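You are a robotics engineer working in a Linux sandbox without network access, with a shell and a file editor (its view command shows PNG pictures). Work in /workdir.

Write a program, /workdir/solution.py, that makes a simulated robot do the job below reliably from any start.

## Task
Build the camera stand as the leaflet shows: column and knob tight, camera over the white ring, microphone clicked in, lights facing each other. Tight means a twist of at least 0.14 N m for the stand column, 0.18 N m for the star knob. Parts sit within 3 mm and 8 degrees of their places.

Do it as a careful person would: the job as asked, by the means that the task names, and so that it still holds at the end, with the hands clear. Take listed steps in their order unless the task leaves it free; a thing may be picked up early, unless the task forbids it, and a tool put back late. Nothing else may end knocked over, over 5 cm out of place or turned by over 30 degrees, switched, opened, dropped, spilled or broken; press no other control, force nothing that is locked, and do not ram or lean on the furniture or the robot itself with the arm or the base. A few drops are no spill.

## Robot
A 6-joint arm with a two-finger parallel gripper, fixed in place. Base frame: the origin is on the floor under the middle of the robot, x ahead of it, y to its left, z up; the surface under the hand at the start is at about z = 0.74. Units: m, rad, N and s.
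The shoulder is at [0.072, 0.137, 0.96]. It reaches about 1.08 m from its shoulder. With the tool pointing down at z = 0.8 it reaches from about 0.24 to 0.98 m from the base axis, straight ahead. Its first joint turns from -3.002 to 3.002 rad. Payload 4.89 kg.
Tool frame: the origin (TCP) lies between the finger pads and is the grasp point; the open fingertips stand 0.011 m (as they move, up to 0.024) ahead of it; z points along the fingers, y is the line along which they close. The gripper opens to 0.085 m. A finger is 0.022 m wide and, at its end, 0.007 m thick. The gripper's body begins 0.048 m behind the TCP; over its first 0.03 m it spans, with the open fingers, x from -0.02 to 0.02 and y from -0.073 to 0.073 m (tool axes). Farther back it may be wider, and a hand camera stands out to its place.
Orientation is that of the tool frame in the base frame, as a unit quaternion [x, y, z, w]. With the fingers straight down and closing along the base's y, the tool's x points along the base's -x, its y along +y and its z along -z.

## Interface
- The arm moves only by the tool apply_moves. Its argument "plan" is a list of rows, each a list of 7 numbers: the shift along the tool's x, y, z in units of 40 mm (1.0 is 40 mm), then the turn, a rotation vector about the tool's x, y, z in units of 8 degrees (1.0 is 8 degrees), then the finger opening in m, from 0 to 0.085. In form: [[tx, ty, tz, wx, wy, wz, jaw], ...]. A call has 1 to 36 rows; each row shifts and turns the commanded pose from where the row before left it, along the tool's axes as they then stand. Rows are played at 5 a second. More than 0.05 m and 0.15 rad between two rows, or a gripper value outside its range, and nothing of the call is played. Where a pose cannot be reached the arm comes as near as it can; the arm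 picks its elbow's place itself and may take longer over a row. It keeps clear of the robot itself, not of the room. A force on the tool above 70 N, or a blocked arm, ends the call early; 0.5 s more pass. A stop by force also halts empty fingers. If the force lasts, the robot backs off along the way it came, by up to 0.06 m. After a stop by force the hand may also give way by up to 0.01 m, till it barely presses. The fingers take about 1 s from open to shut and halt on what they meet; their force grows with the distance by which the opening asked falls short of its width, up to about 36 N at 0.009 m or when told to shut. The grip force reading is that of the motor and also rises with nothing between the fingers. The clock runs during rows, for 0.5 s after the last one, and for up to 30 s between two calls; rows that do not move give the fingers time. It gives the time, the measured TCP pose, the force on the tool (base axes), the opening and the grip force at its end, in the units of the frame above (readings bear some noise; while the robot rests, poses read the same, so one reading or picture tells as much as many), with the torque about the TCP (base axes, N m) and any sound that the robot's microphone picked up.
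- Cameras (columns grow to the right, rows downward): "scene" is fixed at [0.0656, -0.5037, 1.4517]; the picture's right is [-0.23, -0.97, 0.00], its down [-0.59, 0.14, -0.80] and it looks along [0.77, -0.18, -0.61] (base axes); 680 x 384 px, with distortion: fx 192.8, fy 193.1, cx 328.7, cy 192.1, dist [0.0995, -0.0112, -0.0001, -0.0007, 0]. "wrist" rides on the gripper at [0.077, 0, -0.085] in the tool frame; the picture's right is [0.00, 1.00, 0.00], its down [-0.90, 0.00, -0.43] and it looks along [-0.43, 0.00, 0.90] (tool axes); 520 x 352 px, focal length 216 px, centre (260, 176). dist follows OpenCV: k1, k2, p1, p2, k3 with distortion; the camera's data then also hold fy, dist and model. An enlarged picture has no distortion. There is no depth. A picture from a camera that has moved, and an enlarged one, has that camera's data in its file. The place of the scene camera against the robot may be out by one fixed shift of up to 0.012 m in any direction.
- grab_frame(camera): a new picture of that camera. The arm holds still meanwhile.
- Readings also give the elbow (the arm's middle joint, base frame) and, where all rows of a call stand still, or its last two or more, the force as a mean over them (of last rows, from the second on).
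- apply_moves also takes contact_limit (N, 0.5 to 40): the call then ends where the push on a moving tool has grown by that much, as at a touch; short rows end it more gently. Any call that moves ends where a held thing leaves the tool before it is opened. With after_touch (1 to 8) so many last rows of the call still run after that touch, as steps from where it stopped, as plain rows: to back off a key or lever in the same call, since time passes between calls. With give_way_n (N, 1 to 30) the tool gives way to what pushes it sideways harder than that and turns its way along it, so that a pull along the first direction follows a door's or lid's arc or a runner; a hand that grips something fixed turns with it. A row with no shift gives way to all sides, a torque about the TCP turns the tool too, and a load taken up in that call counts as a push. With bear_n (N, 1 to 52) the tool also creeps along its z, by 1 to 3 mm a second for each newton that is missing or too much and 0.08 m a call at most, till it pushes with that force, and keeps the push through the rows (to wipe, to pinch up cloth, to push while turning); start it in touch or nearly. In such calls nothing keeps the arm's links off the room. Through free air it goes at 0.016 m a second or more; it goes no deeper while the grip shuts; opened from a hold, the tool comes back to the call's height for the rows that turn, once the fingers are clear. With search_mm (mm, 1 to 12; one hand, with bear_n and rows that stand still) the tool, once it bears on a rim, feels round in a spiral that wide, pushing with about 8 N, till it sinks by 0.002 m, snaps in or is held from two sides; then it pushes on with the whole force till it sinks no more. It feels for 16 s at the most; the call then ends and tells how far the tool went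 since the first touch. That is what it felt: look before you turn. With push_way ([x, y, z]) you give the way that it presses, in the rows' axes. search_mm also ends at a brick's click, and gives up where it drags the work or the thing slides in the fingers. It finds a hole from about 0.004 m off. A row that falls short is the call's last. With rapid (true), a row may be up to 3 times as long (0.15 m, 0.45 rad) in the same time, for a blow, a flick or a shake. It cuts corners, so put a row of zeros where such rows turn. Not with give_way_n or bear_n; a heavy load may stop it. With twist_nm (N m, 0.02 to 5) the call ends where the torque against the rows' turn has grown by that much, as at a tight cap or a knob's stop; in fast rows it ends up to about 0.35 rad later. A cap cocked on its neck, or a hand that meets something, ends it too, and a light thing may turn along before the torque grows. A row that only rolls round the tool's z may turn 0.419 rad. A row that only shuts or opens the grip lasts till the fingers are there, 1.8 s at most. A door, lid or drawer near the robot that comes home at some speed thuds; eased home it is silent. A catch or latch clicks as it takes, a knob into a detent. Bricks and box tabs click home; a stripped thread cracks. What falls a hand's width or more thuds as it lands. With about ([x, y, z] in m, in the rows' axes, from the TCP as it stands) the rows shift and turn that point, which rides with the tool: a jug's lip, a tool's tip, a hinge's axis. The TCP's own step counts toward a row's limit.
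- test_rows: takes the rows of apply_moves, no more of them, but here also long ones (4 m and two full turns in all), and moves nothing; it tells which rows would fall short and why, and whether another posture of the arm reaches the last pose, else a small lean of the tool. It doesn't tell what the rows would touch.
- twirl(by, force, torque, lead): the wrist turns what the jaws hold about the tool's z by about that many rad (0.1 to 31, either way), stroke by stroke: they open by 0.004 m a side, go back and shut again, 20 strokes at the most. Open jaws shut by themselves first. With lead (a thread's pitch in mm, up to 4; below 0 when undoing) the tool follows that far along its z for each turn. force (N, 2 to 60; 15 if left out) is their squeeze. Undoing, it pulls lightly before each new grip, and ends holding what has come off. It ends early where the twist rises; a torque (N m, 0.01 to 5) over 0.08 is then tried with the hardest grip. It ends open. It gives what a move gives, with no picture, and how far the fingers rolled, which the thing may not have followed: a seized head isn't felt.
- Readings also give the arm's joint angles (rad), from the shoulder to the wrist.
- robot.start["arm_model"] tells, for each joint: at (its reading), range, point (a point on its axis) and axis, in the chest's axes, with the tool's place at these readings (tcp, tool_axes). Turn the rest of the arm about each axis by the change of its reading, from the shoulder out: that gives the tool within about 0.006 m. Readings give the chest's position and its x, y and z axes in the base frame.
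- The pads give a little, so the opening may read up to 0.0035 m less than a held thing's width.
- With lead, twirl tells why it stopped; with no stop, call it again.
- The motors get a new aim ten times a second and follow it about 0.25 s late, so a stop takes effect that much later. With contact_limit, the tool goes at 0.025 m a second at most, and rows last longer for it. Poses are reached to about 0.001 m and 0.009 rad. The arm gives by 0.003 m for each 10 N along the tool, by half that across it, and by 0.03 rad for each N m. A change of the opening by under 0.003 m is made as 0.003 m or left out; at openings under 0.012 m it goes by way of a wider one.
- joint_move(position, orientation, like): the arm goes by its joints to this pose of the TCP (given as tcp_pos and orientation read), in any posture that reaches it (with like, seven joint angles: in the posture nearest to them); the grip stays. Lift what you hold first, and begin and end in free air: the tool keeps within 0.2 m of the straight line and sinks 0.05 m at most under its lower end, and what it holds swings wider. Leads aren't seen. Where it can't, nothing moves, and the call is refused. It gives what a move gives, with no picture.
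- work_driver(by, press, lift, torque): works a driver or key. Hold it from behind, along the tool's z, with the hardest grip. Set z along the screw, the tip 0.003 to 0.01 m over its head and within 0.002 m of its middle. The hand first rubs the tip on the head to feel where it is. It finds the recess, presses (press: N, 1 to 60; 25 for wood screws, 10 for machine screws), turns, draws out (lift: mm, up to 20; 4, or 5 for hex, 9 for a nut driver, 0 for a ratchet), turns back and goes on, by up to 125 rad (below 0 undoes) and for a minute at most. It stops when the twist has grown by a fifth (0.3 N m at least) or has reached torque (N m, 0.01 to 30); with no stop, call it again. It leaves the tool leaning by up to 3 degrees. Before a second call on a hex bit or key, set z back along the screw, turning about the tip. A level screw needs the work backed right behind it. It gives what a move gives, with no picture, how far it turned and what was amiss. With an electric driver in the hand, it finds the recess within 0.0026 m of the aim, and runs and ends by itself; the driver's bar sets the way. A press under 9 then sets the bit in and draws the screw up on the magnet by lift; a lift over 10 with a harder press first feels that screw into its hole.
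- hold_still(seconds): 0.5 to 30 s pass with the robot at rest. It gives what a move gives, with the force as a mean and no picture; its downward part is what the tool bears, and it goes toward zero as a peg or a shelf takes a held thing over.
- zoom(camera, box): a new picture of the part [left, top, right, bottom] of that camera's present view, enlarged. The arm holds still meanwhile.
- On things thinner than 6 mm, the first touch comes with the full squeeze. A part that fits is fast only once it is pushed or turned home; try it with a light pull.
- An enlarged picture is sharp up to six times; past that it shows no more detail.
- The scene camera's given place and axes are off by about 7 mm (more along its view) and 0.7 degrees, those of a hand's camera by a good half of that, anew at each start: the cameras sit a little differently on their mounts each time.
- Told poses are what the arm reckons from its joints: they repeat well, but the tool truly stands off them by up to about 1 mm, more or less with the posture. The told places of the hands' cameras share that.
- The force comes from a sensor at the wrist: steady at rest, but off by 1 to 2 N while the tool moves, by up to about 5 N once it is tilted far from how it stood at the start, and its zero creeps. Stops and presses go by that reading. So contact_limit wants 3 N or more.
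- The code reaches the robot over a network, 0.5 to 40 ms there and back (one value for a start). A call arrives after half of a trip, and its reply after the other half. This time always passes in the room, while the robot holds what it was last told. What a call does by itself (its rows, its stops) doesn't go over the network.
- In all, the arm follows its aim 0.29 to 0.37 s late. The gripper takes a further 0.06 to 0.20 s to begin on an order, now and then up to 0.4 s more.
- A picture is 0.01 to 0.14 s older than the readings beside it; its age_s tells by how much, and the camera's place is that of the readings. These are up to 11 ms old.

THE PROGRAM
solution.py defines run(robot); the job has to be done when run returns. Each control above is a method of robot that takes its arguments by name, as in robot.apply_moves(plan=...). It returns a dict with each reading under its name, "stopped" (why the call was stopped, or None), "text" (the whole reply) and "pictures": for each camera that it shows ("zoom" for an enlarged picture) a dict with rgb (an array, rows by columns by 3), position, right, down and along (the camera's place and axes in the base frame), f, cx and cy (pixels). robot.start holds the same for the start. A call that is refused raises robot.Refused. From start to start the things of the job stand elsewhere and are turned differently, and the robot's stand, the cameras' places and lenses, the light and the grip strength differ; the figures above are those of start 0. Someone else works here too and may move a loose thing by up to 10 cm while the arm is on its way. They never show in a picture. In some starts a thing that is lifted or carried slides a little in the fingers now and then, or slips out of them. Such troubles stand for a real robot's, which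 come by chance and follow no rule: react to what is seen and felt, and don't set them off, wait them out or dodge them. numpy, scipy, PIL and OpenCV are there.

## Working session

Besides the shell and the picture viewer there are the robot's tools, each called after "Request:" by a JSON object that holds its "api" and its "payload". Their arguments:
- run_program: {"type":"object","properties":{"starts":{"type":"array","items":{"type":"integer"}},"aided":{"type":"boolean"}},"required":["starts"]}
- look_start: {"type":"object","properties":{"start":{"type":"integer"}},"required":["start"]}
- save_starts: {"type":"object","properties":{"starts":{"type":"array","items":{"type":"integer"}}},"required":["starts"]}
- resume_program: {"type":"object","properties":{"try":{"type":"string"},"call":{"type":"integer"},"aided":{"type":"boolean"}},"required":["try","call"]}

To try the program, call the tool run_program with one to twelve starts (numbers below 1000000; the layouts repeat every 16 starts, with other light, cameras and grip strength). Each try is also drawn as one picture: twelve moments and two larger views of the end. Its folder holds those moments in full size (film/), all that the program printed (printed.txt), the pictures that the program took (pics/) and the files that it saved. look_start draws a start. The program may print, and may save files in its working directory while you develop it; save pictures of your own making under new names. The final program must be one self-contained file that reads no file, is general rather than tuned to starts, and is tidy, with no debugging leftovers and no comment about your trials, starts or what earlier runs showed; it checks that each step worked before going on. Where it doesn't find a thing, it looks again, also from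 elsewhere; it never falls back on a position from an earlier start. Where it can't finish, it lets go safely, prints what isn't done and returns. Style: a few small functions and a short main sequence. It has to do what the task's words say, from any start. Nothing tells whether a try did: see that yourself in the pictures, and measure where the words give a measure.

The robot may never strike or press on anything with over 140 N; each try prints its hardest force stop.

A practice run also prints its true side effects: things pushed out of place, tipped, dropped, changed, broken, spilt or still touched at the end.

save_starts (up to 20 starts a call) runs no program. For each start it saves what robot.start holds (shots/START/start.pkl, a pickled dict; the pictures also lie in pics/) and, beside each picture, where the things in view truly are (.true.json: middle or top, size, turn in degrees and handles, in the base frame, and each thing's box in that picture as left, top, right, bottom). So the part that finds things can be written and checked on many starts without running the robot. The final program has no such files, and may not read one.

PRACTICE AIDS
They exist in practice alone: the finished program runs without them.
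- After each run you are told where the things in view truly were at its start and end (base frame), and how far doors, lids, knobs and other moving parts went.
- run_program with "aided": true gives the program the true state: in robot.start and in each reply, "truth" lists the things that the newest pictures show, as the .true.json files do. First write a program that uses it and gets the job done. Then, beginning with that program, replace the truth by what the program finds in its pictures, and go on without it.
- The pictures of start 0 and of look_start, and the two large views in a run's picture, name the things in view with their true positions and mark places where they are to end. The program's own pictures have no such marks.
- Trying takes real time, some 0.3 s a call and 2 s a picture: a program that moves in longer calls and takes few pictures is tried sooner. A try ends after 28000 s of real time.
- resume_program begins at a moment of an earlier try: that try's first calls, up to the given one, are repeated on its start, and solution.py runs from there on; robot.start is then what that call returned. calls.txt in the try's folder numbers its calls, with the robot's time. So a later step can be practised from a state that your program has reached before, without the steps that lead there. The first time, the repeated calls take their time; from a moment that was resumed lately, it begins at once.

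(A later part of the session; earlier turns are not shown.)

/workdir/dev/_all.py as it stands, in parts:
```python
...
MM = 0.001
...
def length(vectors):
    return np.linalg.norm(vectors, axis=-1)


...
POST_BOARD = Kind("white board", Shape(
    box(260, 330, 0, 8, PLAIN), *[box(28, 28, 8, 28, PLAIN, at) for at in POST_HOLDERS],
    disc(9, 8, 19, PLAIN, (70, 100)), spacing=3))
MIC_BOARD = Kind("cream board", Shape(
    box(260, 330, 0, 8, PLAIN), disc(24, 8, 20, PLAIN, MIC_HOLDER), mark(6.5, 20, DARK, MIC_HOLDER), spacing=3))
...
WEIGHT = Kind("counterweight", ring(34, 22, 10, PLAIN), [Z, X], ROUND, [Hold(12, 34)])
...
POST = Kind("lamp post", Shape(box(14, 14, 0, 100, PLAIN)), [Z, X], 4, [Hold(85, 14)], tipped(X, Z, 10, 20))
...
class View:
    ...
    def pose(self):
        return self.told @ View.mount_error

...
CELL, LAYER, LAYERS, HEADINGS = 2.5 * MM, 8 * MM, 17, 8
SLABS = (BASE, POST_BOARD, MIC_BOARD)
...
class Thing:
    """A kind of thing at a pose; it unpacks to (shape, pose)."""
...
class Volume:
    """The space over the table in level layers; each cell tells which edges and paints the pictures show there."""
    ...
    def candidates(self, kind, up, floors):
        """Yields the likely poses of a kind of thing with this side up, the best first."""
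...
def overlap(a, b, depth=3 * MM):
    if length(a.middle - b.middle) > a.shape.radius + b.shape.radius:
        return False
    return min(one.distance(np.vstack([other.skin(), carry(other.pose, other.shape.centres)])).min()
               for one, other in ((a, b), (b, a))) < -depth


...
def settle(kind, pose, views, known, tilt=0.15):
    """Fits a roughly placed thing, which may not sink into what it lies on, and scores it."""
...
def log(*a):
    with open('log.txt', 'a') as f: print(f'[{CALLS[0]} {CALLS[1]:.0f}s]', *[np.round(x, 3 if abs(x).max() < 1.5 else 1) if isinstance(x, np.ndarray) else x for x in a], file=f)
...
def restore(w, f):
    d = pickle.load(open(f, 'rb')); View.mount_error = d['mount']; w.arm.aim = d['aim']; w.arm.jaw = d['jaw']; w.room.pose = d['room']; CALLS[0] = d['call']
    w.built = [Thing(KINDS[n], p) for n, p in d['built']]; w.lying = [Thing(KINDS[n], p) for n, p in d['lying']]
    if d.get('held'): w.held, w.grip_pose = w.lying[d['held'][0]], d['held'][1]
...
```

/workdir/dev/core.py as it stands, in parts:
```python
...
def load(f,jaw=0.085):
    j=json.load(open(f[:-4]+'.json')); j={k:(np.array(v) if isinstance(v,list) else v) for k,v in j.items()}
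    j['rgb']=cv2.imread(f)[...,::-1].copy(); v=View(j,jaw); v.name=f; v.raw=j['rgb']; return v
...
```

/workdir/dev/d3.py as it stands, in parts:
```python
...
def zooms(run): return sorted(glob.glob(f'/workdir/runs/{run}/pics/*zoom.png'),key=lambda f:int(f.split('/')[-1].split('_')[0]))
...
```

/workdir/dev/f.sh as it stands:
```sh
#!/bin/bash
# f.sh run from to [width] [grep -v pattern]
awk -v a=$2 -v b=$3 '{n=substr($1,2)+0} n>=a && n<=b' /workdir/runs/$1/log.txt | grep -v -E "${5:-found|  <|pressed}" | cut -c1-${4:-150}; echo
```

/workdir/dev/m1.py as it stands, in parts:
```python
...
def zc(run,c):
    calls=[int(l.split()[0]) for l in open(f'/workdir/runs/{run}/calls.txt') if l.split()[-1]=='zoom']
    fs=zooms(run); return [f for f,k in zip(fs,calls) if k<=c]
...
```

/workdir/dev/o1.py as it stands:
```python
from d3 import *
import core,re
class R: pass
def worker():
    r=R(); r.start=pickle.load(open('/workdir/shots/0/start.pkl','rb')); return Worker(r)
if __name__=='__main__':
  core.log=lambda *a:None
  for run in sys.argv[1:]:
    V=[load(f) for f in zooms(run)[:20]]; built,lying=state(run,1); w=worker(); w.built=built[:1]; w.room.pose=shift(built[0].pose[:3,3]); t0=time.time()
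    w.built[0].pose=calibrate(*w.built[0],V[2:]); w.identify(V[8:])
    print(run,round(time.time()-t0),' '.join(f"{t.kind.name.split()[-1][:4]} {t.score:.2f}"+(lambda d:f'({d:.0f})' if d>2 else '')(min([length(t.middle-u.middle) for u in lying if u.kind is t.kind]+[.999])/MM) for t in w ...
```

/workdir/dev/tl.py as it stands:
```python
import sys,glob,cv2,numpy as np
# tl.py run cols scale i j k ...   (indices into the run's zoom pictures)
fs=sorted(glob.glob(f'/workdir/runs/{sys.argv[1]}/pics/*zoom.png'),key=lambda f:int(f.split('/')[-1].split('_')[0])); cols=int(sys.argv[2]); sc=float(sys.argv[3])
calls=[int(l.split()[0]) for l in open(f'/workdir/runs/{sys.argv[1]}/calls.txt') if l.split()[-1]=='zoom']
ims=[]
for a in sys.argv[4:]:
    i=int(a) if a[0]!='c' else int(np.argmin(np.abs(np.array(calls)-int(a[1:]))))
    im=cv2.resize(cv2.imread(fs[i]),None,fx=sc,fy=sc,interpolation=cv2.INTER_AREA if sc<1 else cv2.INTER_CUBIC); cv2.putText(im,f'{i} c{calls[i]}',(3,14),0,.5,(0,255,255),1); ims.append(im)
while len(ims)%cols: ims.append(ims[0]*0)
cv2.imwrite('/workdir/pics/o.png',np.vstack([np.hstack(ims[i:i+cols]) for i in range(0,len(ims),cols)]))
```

View /workdir/pics/o.png

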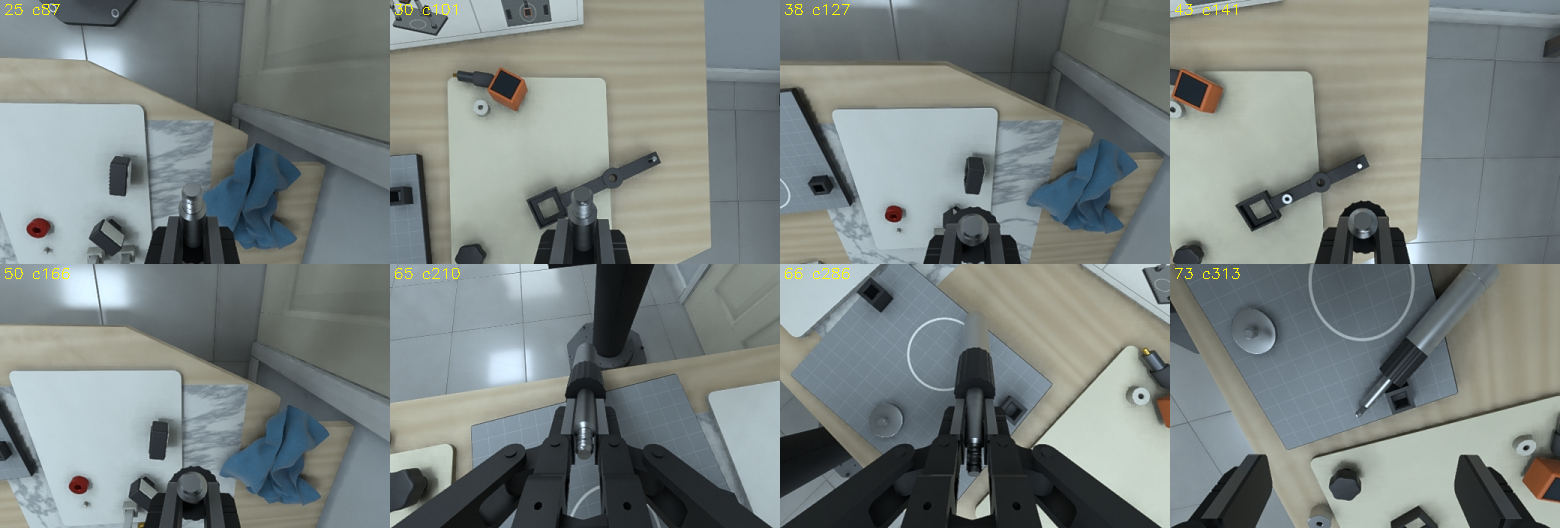

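```bash
cd /workdir; awk '{n=substr($1,2)+0} n>=825' runs/037_start130/log.txt | grep -E "post|TROUBLE|MOVED" | cut -c1-150 | head -50; dev/f.sh 037_start130 660 700 200; cd dev; python3 tl.py 037_start130 3 1 c857 c860 c863 c869 c872 c875
```

```text
[825 1946s] grip lamp post 0.04 direct 0.04 lean 0 stop None
[834 1958s] inspect lamp post 0.56 err [ 0.6 -0.3  0.3] tilt 0v0 yaw 0.1 [ 0.329  0.558 -1.087]
[834 1958s] grip lamp post 0.03 direct 0.03 lean 0 stop None
[841 1973s] DROP lamp post [0.747 0.004 1.07 ]
[843 1978s] TROUBLE the lamp post slipped out of the fingers
[846 1982s]    MOVED film light [0.7, 0.047, 0.776] 118.0 0
[883 2054s] perched lamp post 0.28 err [-143.1 -432.5   56.6] tilt 10v90 yaw 31.5 BAD
[883 2054s] found lamp post 0.44 err [-0.2 -1.4  2.6] tilt 0v0 yaw -1.9 0.4
[883 2054s] found lamp post 0.39 err [ 157.  -613.4   50.3] tilt 6v90 yaw 36.6 BAD 0.25
[890 2094s] grip lamp post 0.61 direct 0.61 lean 15 stop None
[898 2104s] first sight lamp post 0.38 err [ 160.9 -613.9   52.5] tilt 6v90 yaw 38.0 BAD
[909 2119s] inspect lamp post 0.29 err [ 164.4 -618.3   44.1] tilt 10v90 yaw 34.4 BAD [ 7.4 -4.9 -6.3]
[909 2119s] TROUBLE the lamp post is not where it was
[955 2209s] perched lamp post 0.25 err [-143.5 -429.1   57.2] tilt 10v90 yaw 30.7 BAD
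[955 2209s] found lamp post 0.48 err [ 0.5 -1.1  0.5] tilt 0v0 yaw -0.4 0.4
[955 2209s] found lamp post 0.39 err [ 156.4 -612.7   53.5] tilt 10v90 yaw 26.8 BAD 0.25
[962 2249s] grip lamp post 0.45 direct 0.45 lean 15 stop None
[971 2260s] first sight lamp post 0.3 err [ 162.4 -613.5   51.7] tilt 9v90 yaw 35.7 BAD
[981 2274s] inspect lamp post 0.27 err [ 162.4 -613.5   51.4] tilt 8v90 yaw 37.3 BAD [ 6.  -0.7 -2.1]
[981 2274s] TROUBLE the lamp post is not where it was
[1026 2361s] perched lamp post 0.27 err [-142.8 -431.3   53.6] tilt 10v90 yaw 32.6 BAD
[1026 2361s] found lamp post 0.46 err [ 0.6 -1.2  1.1] tilt 0v0 yaw -0.5 0.4
[1026 2361s] found lamp post 0.37 err [ -69.1 -157.6   12.6] tilt 87v90 BAD 0.25
[1033 2401s] grip lamp post 0.05 direct 0.05 lean 0 stop None
[1040 2410s] inspect lamp post 0.53 err [ 0.7 -0.4  0.9] tilt 0v0 yaw 0.7 [ 0.056  0.758 -0.188]
[1040 2410s] grip lamp post 0.03 direct 0.03 lean 0 stop None
[1053 2434s] held lamp post 0.59 err [-0.1 -0.7  2.6] tilt 0v0 yaw -0.0 0 [0.59 0.63 0.66] [ 0.462 -0.697  0.368] [ 0.24   0.035 -0.044]
[1066 2457s] inspect lamp post 0.56 err [-0.5 -0.3  0.7] tilt 0v0 yaw -0.9 [ 0.2 -0.6 -1.8]
[1066 2457s] ===== STATE 10 lamp post
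[1067 2460s] grip lamp post 2.92 direct 2.92 lean 60 stop None
[1077 2474s] first sight lamp post 0.39 err [ -74.1 -154.6   12.9] tilt 90v90 BAD
[1088 2491s] inspect lamp post 0.37 err [ -62.7 -164.4   -2.8] tilt 90v90 BAD [  6.3  -6.8 -15.4]
[1088 2491s] TROUBLE the lamp post is not where it was
[1133 2583s] perched lamp post 0.23 err [-10.4 231.1  25.3] tilt 13v0 yaw 0.1 BAD
[1133 2583s] found lamp post 0.38 err [299.2 -22.8 -17.5] tilt 5v0 yaw -5.8 BAD 0.25
[1138 2620s] grip lamp post 0.15 direct 0.15 lean 0 stop None
[1146 2630s] first sight lamp post 0.31 err [297.6 -23.4 -18.6] tilt 5v0 yaw -0.3 BAD
[1161 2654s] inspect lamp post 0.28 err [298.2 -23.  -18.6] tilt 5v0 yaw 5.5 BAD [-1.034 -0.221 -1.074]
[1161 2654s] TROUBLE the lamp post is not where it was
[1210 2755s] perched lamp post 0.23 err [ -9.2 231.1  23.5] tilt 8v0 yaw 0.8 BAD
[1210 2755s] found lamp post 0.26 err [49.9 68.5 45. ] tilt 6v90 yaw 26.7 BAD 0.25
[1216 2794s] grip lamp post 0.06 direct 0.06 lean 0 stop None
[1222 2801s] first sight lamp post 0.23 err [56.5 65.5 43. ] tilt 0v90 yaw 28.7 BAD
[1232 2816s] inspect lamp post 0.2 err [57.3 65.7 43.2] tilt 6v90 yaw 30.7 BAD [ 7.4 -2.8 -1.8]
[1232 2816s] TROUBLE the lamp post is not where it was
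[1277 2908s] perched lamp post 0.22 err [-13.  230.8  20.8] tilt 4v0 yaw 0.5 BAD
[1277 2908s] found lamp post 0.38 err [-74.5  16.3 -38. ] tilt 81v0 BAD 0.25
[1282 2945s] grip lamp post 1.37 direct 1.37 lean 45 stop None
[1289 2957s] first sight lamp post 0.31 err [-73.4  22.1 -58. ] tilt 90v0 BAD
[1299 2974s] inspect lamp post 0.29 err [-71.4  21.3 -56.3] tilt 90v0 BAD [  3.1   5.  -18.3]
[665 1674s] inspect counterweight 0.72 err [ 0.7 -0.9  0.4] tilt 0v0 [ 0.231  0.477 -0.278]
[665 1674s] grip counterweight 0.46 direct 0.46 lean 15 stop None
[669 1683s] grasped 0.0312 0.034 [ 0.63 -0.86  1.03] [-0.05  -0.026 -0.111]
[670 1685s] TROUBLE there is no clear way for the hand
[676 1700s] held counterweight 0.35 err [ 0.8 -0.8  2.4] tilt 0v0 0 [0.35 0.37 0.52] [1.1   0.23  0.968] [ 0.009 -0.263  0.002]
[679 1705s] set down [ 0.  -0.2  2.6] [-0.2  0.1  2.1]
[686 1717s] arm yaw camera arm 0.72 err [ 0.8 -1.1 -0.2] tilt 1v0 yaw -0.1 0.06
[687 1721s] grip counterweight 0.14 direct 0.14 lean 0 stop None
[696 1732s] inspect counterweight 0.73 err [ 0.6 -1.   0.1] tilt 0v0 [ 0.6 -0.7 -2.5]
[696 1732s] grip counterweight 0.19 direct 0.19 lean 0 stop None
[700 1742s] grasped 0.0336 0.034 [-0.1 -0.4  1.5] [-0.01  -0.053 -0.35 ]
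```

View /workdir/pics/o.png

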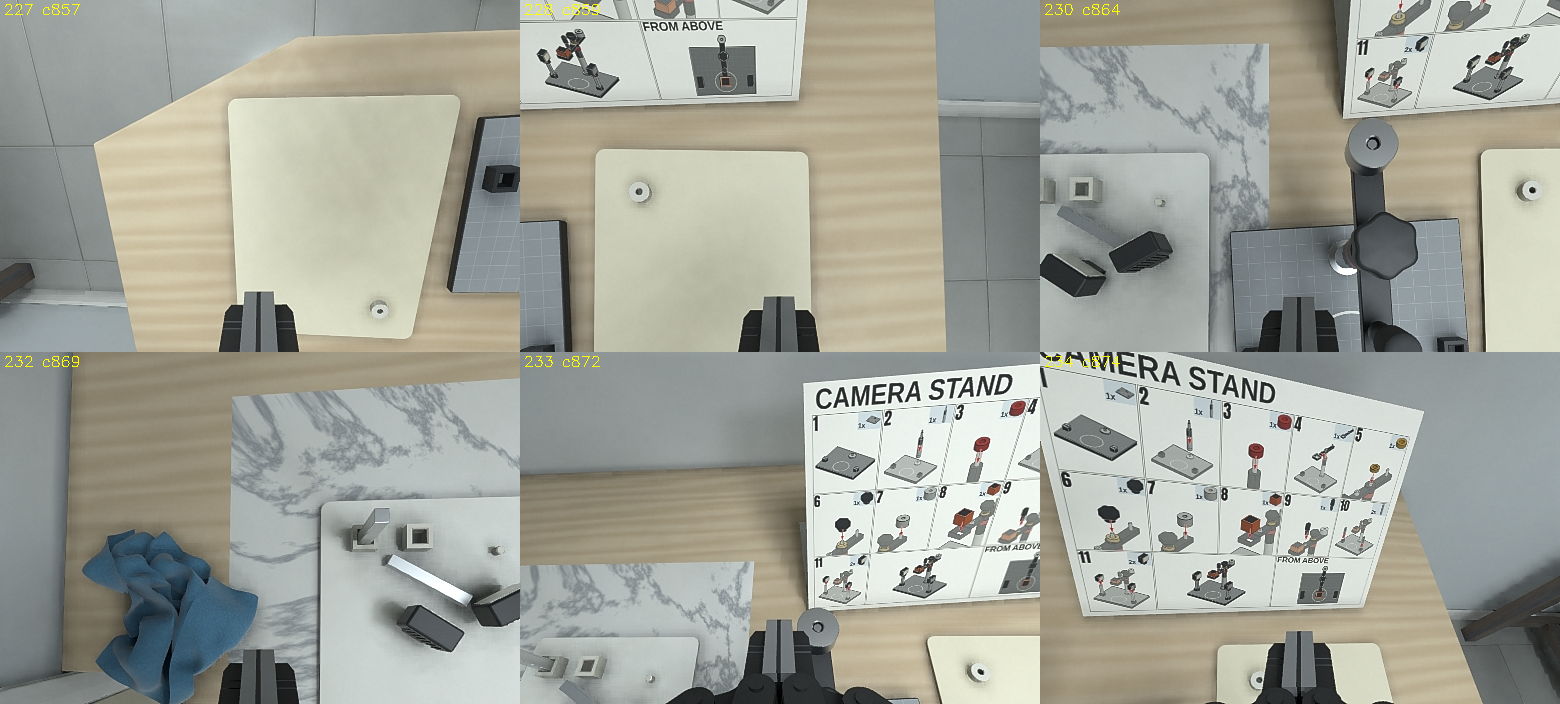

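```bash
cd /workdir/dev; cat > k11.py <<'E'
from b1 import *
from scipy.ndimage import maximum_filter
for run,n,kind,calls,true in (('037_start130',9,POST,(883,955,1026),[0.729,0.118,0.755]),('036_start114',6,WEIGHT,(534,580,693,754),[0.864,-0.13,0.756]),('036_start120',6,WEIGHT,(860,),[0.6649,-0.3912,0.7555]),('037_start138',10,POST,(1036,1094),None)):
    w=worker(); restore(w,f'/workdir/runs/{run}/state_{n}.pkl'); known=w.built+[t for t in w.lying if t.kind is not kind]
    if true is None: break
    mk=lambda V:Volume(V,w.room.pose[:2,3]+[.1,0],(.44,.68))
    old=mk([load(f) for f in zooms(run)[8:20]]).cells[:HEADINGS].astype(np.uint8); old=maximum_filter(old,(1,1,2,2))
    for c in calls:
        V=[load(f,0.0 if c==calls[0] else .085) for f in zc(run,c)[-15:-3]]; vol=mk(V)
        for tag in ('plain','new'):
            if tag=='new': vol.cells[:HEADINGS]-=np.minimum(old,vol.cells[:HEADINGS])
            solid=[t for t in known if t.kind not in (POST_BOARD,MIC_BOARD)]
            C=[p for p in vol.candidates(kind,X,3) if not any(overlap(Thing(kind,p),o,(7 if o.kind in SLABS else 3)*MM) for o in solid)]
            S=[settle(kind,p,V,known) for p in C[:12]]
            print(run,c,tag,len(C),[(i,round(float(t.score),2),round(length(t.middle-true)/MM)) for i,t in enumerate(S) if length(t.middle-true)<.03],'others',[round(float(t.score),2) for t in S if length(t.middle-true)>.03][:5],flush=True)
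E
python3 k11.py
```

```text
037_start130 883 plain 51 [] others [0.35, 0.3, 0.27, 0.25, 0.31]
037_start130 883 new 34 [(0, 0.47, 2), (1, 0.37, 5), (6, 0.29, 24), (7, 0.18, 13), (9, 0.31, 29)] others [0.11, 0.09, 0.15, 0.33, 0.25]
037_start130 955 plain 45 [] others [0.3, 0.32, 0.3, 0.25, 0.29]
037_start130 955 new 48 [(4, 0.44, 2), (7, 0.44, 2)] others [0.26, 0.26, 0.21, 0.25, 0.23]
037_start130 1026 plain 51 [] others [0.28, 0.29, 0.3, 0.28, 0.26]
037_start130 1026 new 36 [(0, 0.4, 5), (1, 0.49, 2), (2, 0.32, 25), (3, 0.27, 26), (4, 0.32, 25), (5, 0.28, 26), (6, 0.21, 12), (7, 0.19, 24)] others [0.14, 0.27, 0.09, 0.08]
036_start114 534 plain 9 [] others [0.39, 0.33, 0.0, 0.0, 0.16]
036_start114 534 new 44 [(0, 0.45, 1), (1, 0.46, 2), (2, 0.25, 4), (3, 0.2, 21), (4, 0.29, 6), (5, 0.28, 5), (6, 0.24, 5), (7, 0.24, 23), (8, 0.25, 10)] others [0.16, 0.21, 0.11]
036_start114 580 plain 25 [] others [0.32, 0.15, 0.34, 0.31, 0.33]
036_start114 580 new 51 [(10, 0.44, 1), (11, 0.44, 1)] others [0.31, 0.31, 0.36, 0.14, 0.16]
036_start114 693 plain 13 [] others [0.33, 0.19, 0.33, 0.0, 0.0]
036_start114 693 new 42 [(0, 0.45, 0), (1, 0.45, 2), (2, 0.25, 7), (3, 0.21, 2), (4, 0.28, 7), (5, 0.21, 17), (7, 0.27, 25)] others [0.28, 0.25, 0.26, 0.21, 0.25]
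036_start114 754 plain 24 [] others [0.3, 0.15, 0.36, 0.36, 0.33]
036_start114 754 new 49 [(9, 0.45, 1), (10, 0.45, 1)] others [0.35, 0.33, 0.13, 0.34, 0.28]
036_start120 860 plain 23 [] others [0.31, 0.34, 0.3, 0.0, 0.31]
036_start120 860 new 40 [(0, 0.58, 1), (1, 0.26, 22), (2, 0.58, 1), (3, 0.29, 9), (4, 0.33, 11), (5, 0.25, 6), (6, 0.28, 18), (8, 0.25, 12), (11, 0.23, 16)] others [0.15, 0.31, 0.22]
```

```bash
cd /workdir; awk '{n=substr($1,2)+0} n>=1020' runs/037_start138/log.txt | grep -E "post|TROUBLE|MOVED|DROP|STATE" | cut -c1-150 | head -40; echo;  awk '{n=substr($1,2)+0} n>=480 && n<=1130' runs/037_start126/log.txt | grep -E "held|TROUBLE|MOVED|DROP|STATE|grip |inspect|perched" | cut -c1-170
```

```text
[1035 2431s] inspect lamp post 0.6 err [ 0.7 -1.6 -0.4] tilt 1v0 yaw -0.9 [ 0.105 -0.728 -1.086]
[1035 2431s] ===== STATE 10 lamp post
[1036 2434s] TROUBLE the lamp post can't be gripped where it lies
[1085 2526s] perched lamp post 0.23 err [-132.2    8.6   59.6] tilt 9v90 yaw -5.4 BAD
[1085 2526s] found lamp post 0.49 err [ 1.3 -0.8  0.1] tilt 90v90 0.4
[1094 2570s] TROUBLE the lamp post can't be gripped where it lies
[1138 2656s] perched lamp post 0.23 err [-131.4    9.6   59.1] tilt 9v90 yaw -4.9 BAD
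[1138 2656s] found lamp post 0.57 err [ 1.1 -1.1  0.1] tilt 90v90 0.4
[1144 2695s] grip lamp post 2.35 direct 2.35 lean 60 stop None
[1153 2711s] inspect lamp post 0.63 err [ 0.7 -0.4  0.3] tilt 90v90 [-0.367  0.69   0.264]
[1153 2711s] grip lamp post 2.26 direct 2.26 lean 60 stop None
[1167 2734s] held lamp post 0.39 err [ 0.9 -0.7 -0.2] tilt 0v180 yaw -0.1 BAD 0 [0.39 0.36 0.44] [-0.368 -0.295 -0.02 ] [ 0.012  0.326 -0.04 ]
[1181 2756s] inspect lamp post 0.63 err [ 0.8 -0.4  0.5] tilt 0v180 yaw 0.8 BAD [0.336 0.173 0.337]
[1181 2756s] ===== STATE 11 film light
[1197 2790s] DROP film light [ 0.635 -0.134  0.996]
[1199 2795s] TROUBLE the film light slipped out of the fingers
[1273 2959s] parent lamp post 0.6 err [ 1.4 -1.2 -0.5] tilt 0v0 yaw -0.3 [-0.074 -0.006 -0.036] -0.4
[1306 3012s] ===== STATE 12 film light
[1321 3047s] DROP film light [ 0.591 -0.046  0.837]
[1323 3052s] TROUBLE the film light slipped out of the fingers
[1415 3276s] FINAL column 1.5, collar 1.9, arm 1.2, washer 1.5, knob 1.4, counterweight 0.3, camera 0.6, microphone 1.4, post 1.9, post 0.8 t180 FAIL,

[480 1186s] grip microphone 2.69 direct inf lean 90 stop [[-0.707, 0.707, 0.0], [0.574, 0.187, 0.758]]
[490 1202s] inspect microphone 0.67 err [-0.7  0.8  0.8] tilt 90v91 [-0.16  -0.332 -0.458]
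[490 1202s] grip microphone 2.71 direct inf lean 90 stop [[-0.707, 0.707, 0.0], [0.574, 0.187, 0.758]]
[496 1218s] DROP microphone [ 0.696 -0.367  1.014]
[498 1223s] TROUBLE the microphone slipped out of the fingers
[538 1303s] perched microphone 0.14 err [-44.3 370.  191.6] tilt 14v91 BAD
[544 1343s] grip microphone 1.8 direct 1.8 lean 60 stop None
[550 1352s] inspect microphone 0.6 err [ 0.3  1.7 -0. ] tilt 90v91 [ 0.464  1.249 -0.48 ]
[550 1352s] grip microphone 1.8 direct 1.8 lean 60 stop None
[564 1377s] held microphone 0.37 err [ 4.3 -0.4  4.9] tilt 27v1 BAD 10 [0.21 0.23 0.37] [5.1 0.  1. ] [  0.  -26.9   0.1]
[564 1377s] TROUBLE the microphone doesn't sit in the fingers as it should
[568 1384s] held microphone 0.44 err [-7.4  0.5  4.4] tilt 54v63 BAD 2 [0.09 0.1  0.44] [ 0.6  0.2 -3.9] [-0.1 36.7 -0.1]
[580 1408s] grip microphone 1.93 direct 1.93 lean 60 stop None
[586 1415s] inspect microphone 0.57 err [-2.   0.3  0.3] tilt 90v91 [ 6.5  0.2 -3.4]
[586 1415s] grip microphone 2.12 direct 2.12 lean 60 stop None
[605 1446s] held microphone 0.37 err [4.5 0.2 6.8] tilt 23v0 BAD 6 [0.18 0.2  0.37] [ 4.8 -0.2  0.2] [  0.1 -22.8   0.3]
[605 1446s] TROUBLE the microphone doesn't sit in the fingers as it should
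[618 1464s] held microphone 0.35 err [5.1 0.2 6.1] tilt 31v22 BAD 4 [0.11 0.11 0.35] [-1.4  0.3 -2.3] [ 0.1 31.1  0.2]
[690 1591s] ===== STATE 9 lamp post
[691 1594s] grip lamp post 0.01 direct 0.01 lean 0 stop None
[700 1606s] inspect lamp post 0.59 err [-1.3  0.4  0.3] tilt 0v0 yaw 0.6 [-0.011 -0.143 -1.371]
[700 1606s] grip lamp post 0.0 direct 0.0 lean 0 stop None
[714 1629s] held lamp post 0.62 err [-1.1 -0.   1.3] tilt 1v0 yaw 0.3 0 [0.62 0.63 0.63] [-0.483 -0.147 -0.357] [-0.102  0.374 -0.002]
[727 1651s] inspect lamp post 0.58 err [-0.6  0.5  0.2] tilt 0v0 yaw -0.7 [-0.595  0.12  -0.623]
[727 1651s] ===== STATE 10 lamp post
[728 1654s] grip lamp post 0.0 direct 0.0 lean 0 stop None
[739 1670s] inspect lamp post 0.57 err [-1.4  0.3  1.1] tilt 0v0 yaw -0.8 [-0.317  0.22  -0.908]
[739 1670s] grip lamp post 0.0 direct 0.0 lean 0 stop None
[753 1691s] held lamp post 0.61 err [-1.1  0.4  1.5] tilt 0v0 yaw 0.2 0 [0.61 0.61 0.61] [-0.112 -0.076 -0.113] [-0.017  0.257  0.008]
[767 1714s] inspect lamp post 0.54 err [-1.3  0.9  0.4] tilt 0v0 yaw 0.9 [-0.397  0.131 -0.809]
[767 1714s] ===== STATE 11 film light
[768 1717s] grip film light 0.01 direct 0.01 lean 0 stop None
[774 1724s] inspect film light 0.6 err [-0.7  0.2  0.3] tilt 0v0 yaw -0.4 [-0.254  0.295 -0.403]
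[774 1724s] grip film light 0.01 direct 0.01 lean 0 stop None
[781 1743s] DROP film light [ 0.63  -0.244  0.907]
[783 1748s] TROUBLE the film light slipped out of the fingers
[825 1831s] perched film light 0.18 err [-82.2   0.7   1.7] tilt 7v0 yaw -180.0 BAD
[830 1870s] grip film light 0.07 direct 0.07 lean 0 stop None
[837 1880s] inspect film light 0.77 err [-0.5  0.   0.3] tilt 0v0 yaw -0.2 [-0.405 -0.219 -0.875]
[837 1880s] grip film light 0.01 direct 0.01 lean 0 stop None
[851 1899s] held film light 0.66 err [-0.6 -0.3  0.3] tilt 0v0 yaw 0.2 0 [0.66 0.73 0.73] [-0.468 -0.782 -0.059] [-0.095 -0.036 -0.188]
[864 1920s] inspect film light 0.65 err [-0.9  0.4  0.6] tilt 0v0 yaw 0.2 [-0.901  0.361  0.257]
[864 1920s] ===== STATE 12 film light
[865 1924s] grip film light 2.65 direct inf lean 75 stop [[0.0, 0.0, 1.0], [0.592, 0.185, 0.748]]
[873 1940s] inspect film light 0.59 err [-0.8  0.8  0.4] tilt 90v90 [ 0.424  1.165 -1.222]
[873 1940s] grip film light 2.63 direct inf lean 75 stop [[0.0, 0.0, 1.0], [0.592, 0.185, 0.748]]
[880 1963s] held film light 0.57 err [ 0.   1.1 -0.9] tilt 0v0 yaw -0.1 1 [0.44 0.57 0.58] [-1.315  0.186  1.355] [ 0.012 -0.588 -0.024]
[886 1976s] grip film light 0.09 direct 0.09 lean 0 stop None
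[895 1989s] inspect film light 0.69 err [-1.  -0.3  0.6] tilt 0v0 yaw 0.2 [-1.1 -0.4  1.7]
[895 1989s] grip film light 0.06 direct 0.06 lean 0 stop None
[909 2011s] held film light 0.65 err [-0.8  0.9  1.3] tilt 1v0 yaw -0.3 0 [0.65 0.69 0.69] [-0.226 -0.518  0.046] [-0.     0.672  0.115]
[910 2013s] DROP film light [ 0.557 -0.013  0.896]
[982 2134s] TROUBLE the film light didn't go into its place
[997 2156s]   < {} force: [1.5, 0.5, 11.3] | mean force: [8.57, -1.1, 2.64] | stopped in row 5: the held thing left the tool; the commanded pose is now the measured one
[998 2157s] TROUBLE the arm was stopped on its way: stopped in row 5: the held thing left the tool; the commanded pose is now the measured one
[999 2159s]   < {} force: [1.6, -0.1, 0.0] | heard: thud | stopped in row 4: the held thing left the tool; the commanded pose is now the measured one
[1001 2163s] TROUBLE the film light slipped out of the fingers
[1045 2254s] perched film light 0.18 err [  6.7 230.9 -85.1] tilt 5v0 yaw -90.3 BAD
[1050 2290s] TROUBLE the film light is nowhere to be seen
[1092 2380s] perched film light 0.19 err [  7.6 229.  -84.3] tilt 0v0 yaw -90.5 BAD
[1096 2415s] TROUBLE the film light is nowhere to be seen
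```

```bash
cd /workdir; grep -h "held microphone" runs/03[0-7]*/log.txt runs/029*/log.txt | cut -c1-135; grep -h "grip microphone" runs/03[0-7]*/log.txt | awk '{print $10}' | sort | uniq -c; dev/f.sh 037_start126 600 690 150 | head -40; cd dev;  python3 tl.py 037_start126 3 1 c564 c568 c605 c618 c550 c562
```

```text
[919 3014s] held microphone 0.65 err [-0.1 -0.3  0.5] tilt 90v90 0 [0.65 0.66 0.66] [ 0.335 -0.089  0.235] [ 0.001 -0.356 -0.062]
[1007 3325s] held microphone 0.71 err [ 0.4 -0.2  0.7] tilt 90v90 0 [0.71 0.68 0.73] [-0.258  0.13  -0.458] [-0.099  0.004  0.066]
[1035 3391s] held microphone 0.61 err [ 0.7  0.  -0.2] tilt 1v1 0 [0.61 0.64 0.66] [0.016 0.309 0.183] [-0.198 -0.626  0.174]
[1040 2625s] held microphone 0.41 err [0.4 0.3 0.3] tilt 1v1 0 [0.41 0.43 0.48] [-0.183 -0.201 -0.039] [ 0.148 -0.537  0.243]
[838 2913s] held microphone 0.63 err [-1.5  0.3  1. ] tilt 90v91 0 [0.63 0.64 0.67] [0.09  0.164 0.108] [-0.001  0.191 -0.21 ]
[921 3167s] held microphone 0.64 err [-1.1  0.7  0.1] tilt 0v1 0 [0.64 0.68 0.69] [ 0.054 -0.373 -0.363] [ 0.054 -0.221 -0.074]
[683 1692s] held microphone 0.72 err [-0.8  0.   0.8] tilt 90v90 0 [0.72 0.67 0.72] [-0.033 -0.583 -0.379] [-0.047 -0.165  0.008]
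[710 1736s] held microphone 0.47 err [ 0.2 -0.6  0.3] tilt 0v1 0 [0.47 0.5  0.54] [ 0.164 -0.424  0.112] [ 0.038 -0.626 -0.01 ]
[1059 2494s] held microphone 0.65 err [-0.  -0.5  0.2] tilt 90v90 0 [0.65 0.64 0.66] [ 0.056 -0.799 -0.01 ] [-0.04   0.092 -0.23 ]
[1093 2547s] held microphone 0.65 err [-0.  -0.2  0.2] tilt 0v0 0 [0.65 0.67 0.67] [ 0.349 -0.372  0.168] [ 0.083 -0.108 -0.062]
[930 2268s] held microphone 0.43 err [ 0.8 -0.3  0.2] tilt 90v91 0 [0.43 0.43 0.56] [ 0.015 -0.03   0.009] [ 0.016 -0.031 -0.025]
[962 2322s] held microphone 0.46 err [ 0.3 -0.2 -0.1] tilt 1v0 0 [0.46 0.47 0.47] [ 0.031 -0.107  0.068] [ 0.005 -0.731  0.005]
[921 2222s] held microphone 0.47 err [-0.   0.7  0.2] tilt 1v0 0 [0.47 0.47 0.47] [0.415 0.24  0.303] [-0.058 -0.669 -0.079]
[1110 2468s] held microphone 0.37 err [-0.1 -0.8  0.6] tilt 0v0 0 [0.37 0.37 0.38] [-0.534  0.077 -0.354] [-0.112 -0.021 -0.19 ]
[564 1377s] held microphone 0.37 err [ 4.3 -0.4  4.9] tilt 27v1 BAD 10 [0.21 0.23 0.37] [5.1 0.  1. ] [  0.  -26.9   0.1]
[568 1384s] held microphone 0.44 err [-7.4  0.5  4.4] tilt 54v63 BAD 2 [0.09 0.1  0.44] [ 0.6  0.2 -3.9] [-0.1 36.7 -0.1]
[605 1446s] held microphone 0.37 err [4.5 0.2 6.8] tilt 23v0 BAD 6 [0.18 0.2  0.37] [ 4.8 -0.2  0.2] [  0.1 -22.8   0.3]
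[618 1464s] held microphone 0.35 err [5.1 0.2 6.1] tilt 31v22 BAD 4 [0.11 0.11 0.35] [-1.4  0.3 -2.3] [ 0.1 31.1  0.2]
[665 1628s] held microphone 0.43 err [0.2 0.2 2.1] tilt 1v1 0 [0.43 0.44 0.44] [0.49  0.576 0.397] [ 0.125 -0.556  0.253]
[763 1792s] held microphone 0.28 err [-0.3  0.7  1.4] tilt 0v1 0 [0.28 0.29 0.29] [-0.08   0.617 -0.061] [-0.359  0.44   0.005]
[780 1892s] held microphone 0.28 err [ 0.4 -0.1  2. ] tilt 0v0 0 [0.28 0.29 0.33] [0.229 0.054 0.214] [-0.062  0.237 -0.103]
[781 1865s] held microphone 0.75 err [ 0.5 -0.7  1.3] tilt 90v91 0 [0.75 0.72 0.75] [-0.054  0.441 -0.205] [ 0.011  0.094 -0.025]
[811 1915s] held microphone 0.36 err [ 0.4 -1.1  1.5] tilt 0v0 0 [0.36 0.37 0.37] [-0.589  0.182 -0.374] [ 0.092 -0.065  0.17 ]
[886 1928s] held microphone 0.61 err [0.3 0.9 0.7] tilt 90v90 0 [0.61 0.61 0.64] [0.286 0.454 0.269] [ 0.002 -0.136 -0.222]
[913 1971s] held microphone 0.3 err [1.1 0.3 1.1] tilt 1v0 0 [0.3  0.3  0.36] [-0.641  0.192 -0.499] [ 0.114 -0.857  0.133]
[786 1861s] held microphone 0.3 err [-0.4  0.3  0.5] tilt 0v1 0 [0.3  0.3  0.31] [ 0.266 -0.009  0.175] [ 0.014 -0.03   0.051]
[878 2127s] held microphone 0.66 err [ 0.7 -0.1  0.2] tilt 90v91 0 [0.66 0.65 0.67] [ 0.186 -0.064 -0.032] [-0.    -0.431 -0.005]
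[911 2178s] held microphone 0.62 err [ 0.2  0.1 -0. ] tilt 0v0 0 [0.62 0.69 0.7 ] [1.017 0.488 0.545] [-0.107 -0.173  0.155]
[776 1850s] held microphone 0.36 err [0.3 1.  1.2] tilt 0v1 0 [0.36 0.36 0.36] [-0.341  0.656 -0.172] [0.075 0.162 0.187]
     66 stop
[604 1446s] parent camera arm 0.83 err [ 0.7  0.9 -0.1] tilt 0v0 yaw -0.2 [ 0.063  0.048 -0.12 ] 0.0
[605 1446s] held microphone 0.37 err [4.5 0.2 6.8] tilt 23v0 BAD 6 [0.18 0.2  0.37] [ 4.8 -0.2  0.2] [  0.1 -22.8   0.3]
[605 1446s] TROUBLE the microphone doesn't sit in the fingers as it should
[609 1452s] arm yaw camera arm 0.81 err [ 0.2  0.8 -0.2] tilt 0v0 yaw -0.2 0.59
[617 1464s] parent camera arm 0.77 err [ 0.8  0.7 -0.1] tilt 0v0 yaw -0.1 [ 0.045 -0.267 -0.091] 0.1
[618 1464s] held microphone 0.35 err [5.1 0.2 6.1] tilt 31v22 BAD 4 [0.11 0.11 0.35] [-1.4  0.3 -2.3] [ 0.1 31.1  0.2]
[621 1470s] trimmed [ 0.   0.1 17. ]
[622 1471s] lowered [-0.1  0.3 16.4] [-2.4  0.3  1.3] 0
[624 1477s] searched [-0.2  0.2 16.3] [-2.6  0.3  3.4]
[627 1482s] lowered [-1.7  0.5 16.3] [-2.5  0.5  0.4] 0
[630 1487s] lowered [ 1.5 -0.9 16.4] [-2.8  0.3  1.3] 0
[633 1492s] lowered [-1.  -1.3 16.3] [-2.7  0.4  0.7] 0
[636 1496s] lowered [-0.6  1.3 16.3] [-2.8  0.2  1. ] 0
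[639 1501s] lowered [ 1.1 -0.7 16.6] [-3.1  0.8  0.6] 0
[642 1506s] lowered [ 0.9  1.6 16.5] [-2.6  0.6  0.9] 0
[645 1512s] lowered [-3.4 -0.5  9.5] [-2.   0.  -0.2] 0
[647 1518s] searched [-2.6 -1.   8.8] [-1.7  0.2  2.7]
[650 1523s] lowered [1.7 0.1 8.8] [-5.2 -0.6  5.7] 0
[653 1528s] lowered [-0.6 -0.7  9.4] [-1.8  0.7  1.2] 0
[656 1532s] lowered [-0.9  0.5  9.3] [ 0.2 -3.3  6.6] 0
[659 1537s] lowered [ 1.6 -0.9  9. ] [-2.9  1.1  1.8] 0
[662 1542s] lowered [1.8 0.6 8.9] [-2.6  0.   1.2] 0
[665 1547s] lowered [-0.8 -0.4  9.2] [-2.5  0.1  1.2] 1
[668 1552s] lowered [-1.6  0.2  9.1] [-1.9  0.4  0.8] 2
[671 1556s] lowered [ 0.2 -0.3  8.9] [0.8 1.1 6.4] 3
[674 1561s] lowered [3.1 0.9 9.1] [-2.6 -0.3  0.6] 3
[677 1566s] lowered [ 1.9 -0.3  9.3] [-2.   0.6  1.4] 4
[680 1571s] lowered [1.7 0.8 9.2] [-2.6  0.7  1.3] 5
[690 1591s] arm yaw camera arm 0.76 err [-0.  -0.1 -0.3] tilt 1v0 yaw 0.3 0.09
[690 1591s] ===== STATE 9 lamp post
```

View /workdir/pics/o.png

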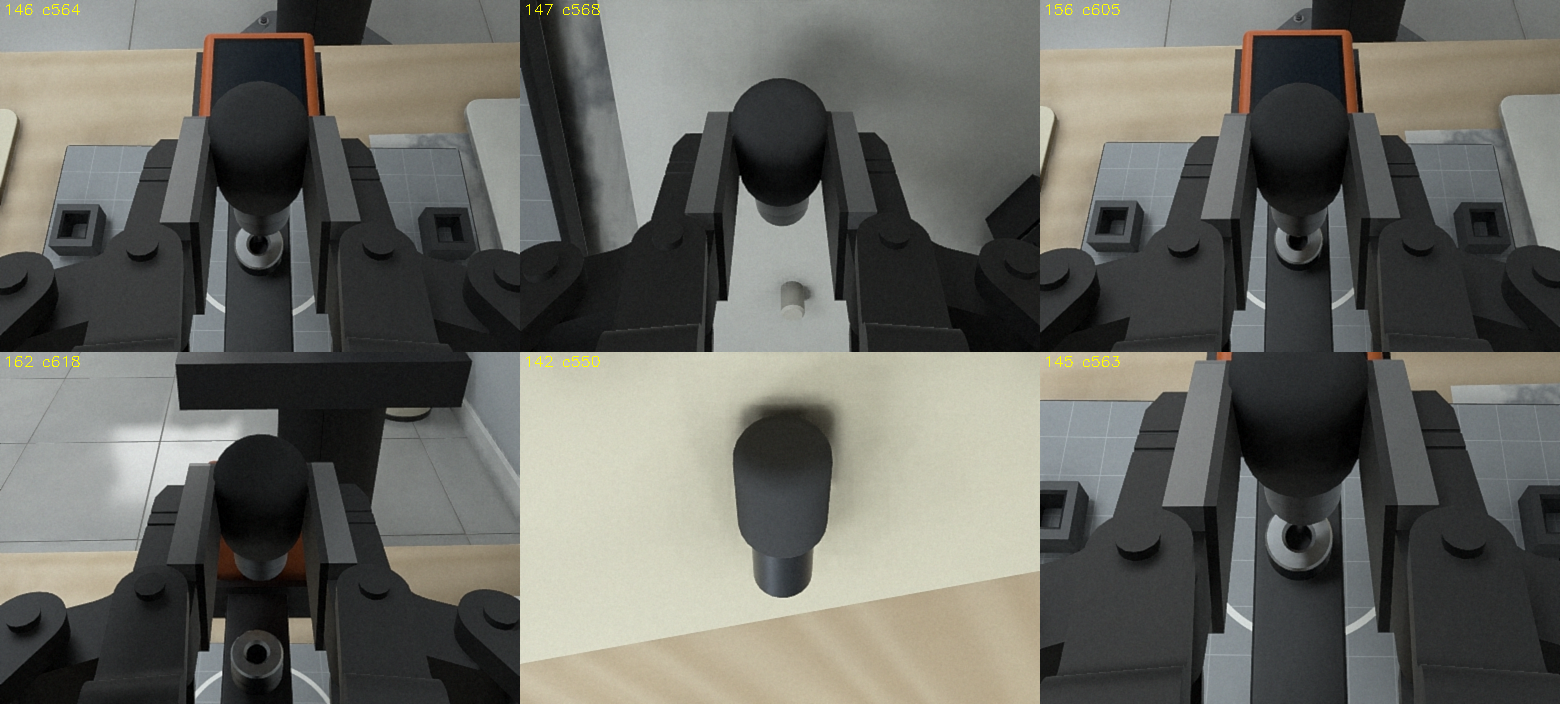

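```bash
cd /workdir; python3 - <<'E'
import glob,re,numpy as np
rows=[]
for f in sorted(glob.glob('runs/02[4-9]*/log.txt')+glob.glob('runs/03*/log.txt')):
    for l in open(f):
        m=re.search(r'\[(\d+) .*?\] held ([a-z ]+) ([\d.]+) err \[(.*?)\] tilt (\d+)v(\d+).*? (\d+) \[(.*?)\] \[(.*?)\] \[(.*?)\]',l)
        if m and int(m[7])>0:
            a=lambda s:np.array(s.split(),float)
            e,sc,sl,pv=a(m[4]),a(m[8]),a(m[9]),a(m[10])
            if abs(pv[1])>6 or np.linalg.norm(sl)>4: print(f[5:-8],m[1],m[2][-8:],'err',round(np.linalg.norm(e),1),m[5],m[6],'k',m[7],sc,'slide',round(np.linalg.norm(sl),1),'pivot',pv[1])
E
```

```text
024_start20 475 crophone err 2.8 21 17 k 3 [0.19 0.17] slide 2.1 pivot -20.4
024_start21 461 crophone err 1.1 6 1 k 5 [0.3  0.27] slide 1.0 pivot -6.5
024_start21 473 crophone err 3.0 10 1 k 5 [0.31 0.25] slide 2.6 pivot -10.2
024_start21 497 crophone err 1.5 7 1 k 8 [0.31 0.26] slide 0.9 pivot -7.0
024_start24 505 lm light err 1.7 2 1 k 9 [0.39 0.42] slide 6.0 pivot 1.477
024_start26 147 mera arm err 1.4 8 9 k 4 [0.34 0.38] slide 1.0 pivot -7.8
024_start27 125 d column err 1.3 1 2 k 9 [0.21 0.29] slide 6.7 pivot 0.245
024_start30 120 p collar err 1.5 3 5 k 9 [0.36 0.61] slide 4.7 pivot 2.7
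025_start21 655 lm light err 3.3 1 0 k 10 [0.38 0.56 0.59] slide 4.5 pivot -0.593
025_start26 187 mera arm err 1.5 7 8 k 7 [0.39 0.4  0.66] slide 1.0 pivot -6.9
025_start33 368 e camera err 1.6 4 1 k 4 [0.12 0.19 0.47] slide 9.3 pivot -3.5
025_start36 577 crophone err 2.1 25 23 k 5 [0.15 0.16 0.47] slide 2.4 pivot -24.7
027_start30 922 lm light err 1.8 1 0 k 10 [0.41 0.63 0.74] slide 7.3 pivot -0.495
027_start38 150 d column err 1.1 2 2 k 1 [0.38 0.55 0.56] slide 4.1 pivot -1.9
027_start42 438 mera arm err 5.9 10 15 k 7 [0.22 0.29 0.61] slide 2.5 pivot -10.1
027_start43 570 lm light err 3.9 0 0 k 11 [0.33 0.5  0.55] slide 5.2 pivot -0.407
029_start30 613 amp post err 2.9 4 0 k 5 [0.44 0.47 0.61] slide 14.5 pivot 3.4
034_start115 440 mera arm err 8.8 128 128 k 11 [0.44 0.62 0.66] slide 1.0 pivot -7.4
034_start115 639 mera arm err 10.0 128 128 k 11 [0.43 0.61 0.64] slide 0.9 pivot -8.4
034_start115 948 mera arm err 11.5 128 128 k 10 [0.4  0.61 0.65] slide 1.0 pivot -9.3
034_start115 1078 mera arm err 6.8 128 128 k 10 [0.47 0.62 0.66] slide 1.0 pivot -6.5
034_start115 1210 mera arm err 6.6 128 128 k 8 [0.5  0.65 0.68] slide 0.8 pivot -6.5
034_start115 1284 mera arm err 9.8 127 128 k 11 [0.41 0.6  0.64] slide 1.0 pivot -8.4
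034_start122 219 mera arm err 8.4 13 19 k 9 [0.11 0.11 0.47] slide 3.5 pivot -12.9
034_start122 805 e camera err 1.5 7 6 k 10 [0.09 0.09 0.72] slide 18.7 pivot 6.7
036_start113 166 d column err 1.9 1 1 k 2 [0.3  0.26 0.56] slide 14.8 pivot -0.995
036_start113 455 mera arm err 1.0 90 90 k 8 [0.4  0.66 0.81] slide 6.3 pivot -2.2
036_start113 707 s washer err 3.6 14 4 k 6 [0.47 0.52 0.65] slide 6.2 pivot -14.2
036_start113 847 tar knob err 4.2 18 54 k 11 [0.19 0.38 0.45] slide 2.8 pivot -18.0
036_start113 1143 tar knob err 2.3 4 4 k 1 [0.26 0.37 0.37] slide 5.3 pivot -3.8
036_start125 679 tar knob err 7.8 42 16 k 2 [0.08 0.08 0.34] slide 15.5 pivot -41.9
037_start126 564 crophone err 6.5 27 1 k 10 [0.21 0.23 0.37] slide 5.2 pivot -26.9
037_start126 568 crophone err 8.6 54 63 k 2 [0.09 0.1  0.44] slide 4.0 pivot 36.7
037_start126 605 crophone err 8.2 23 0 k 6 [0.18 0.2  0.37] slide 4.8 pivot -22.8
037_start126 618 crophone err 8.0 31 22 k 4 [0.11 0.11 0.35] slide 2.7 pivot 31.1
037_start127 628 e camera err 0.5 1 0 k 2 [0.34 0.76 0.82] slide 5.2 pivot 0.549
037_start129 76 d column err 1.0 0 0 k 1 [0.46 0.59 0.59] slide 4.2 pivot -0.414
037_start129 186 mera arm err 0.8 2 1 k 2 [0.4  0.69 0.74] slide 4.1 pivot -1.7
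037_start130 450 mera arm err 1.7 4 3 k 2 [0.59 0.67 0.78] slide 5.6 pivot 3.6
037_start130 749 e camera err 0.9 0 1 k 10 [0.13 0.65 0.84] slide 10.6 pivot -0.156
037_start135 210 d column err 57.4 17 42 k 6 [0.15 0.15 0.36] slide 15.6 pivot 17.2
037_start135 1000 lm light err 4.2 0 0 k 8 [0.43 0.58 0.66] slide 4.2 pivot 0.076
037_start135 1087 lm light err 28.9 24 0 k 11 [0.09 0.11 0.36] slide 3.5 pivot -24.0
037_start138 1274 lm light err 1.6 2 2 k 11 [0.31 0.31 0.72] slide 9.5 pivot -2.1
037_start138 1405 lm light err 4.2 69 88 k 6 [0.13 0.21 0.36] slide 3.8 pivot -21.0
037_start139 968 lm light err 0.9 0 0 k 1 [0.48 0.65 0.65] slide 4.4 pivot 0.376
```

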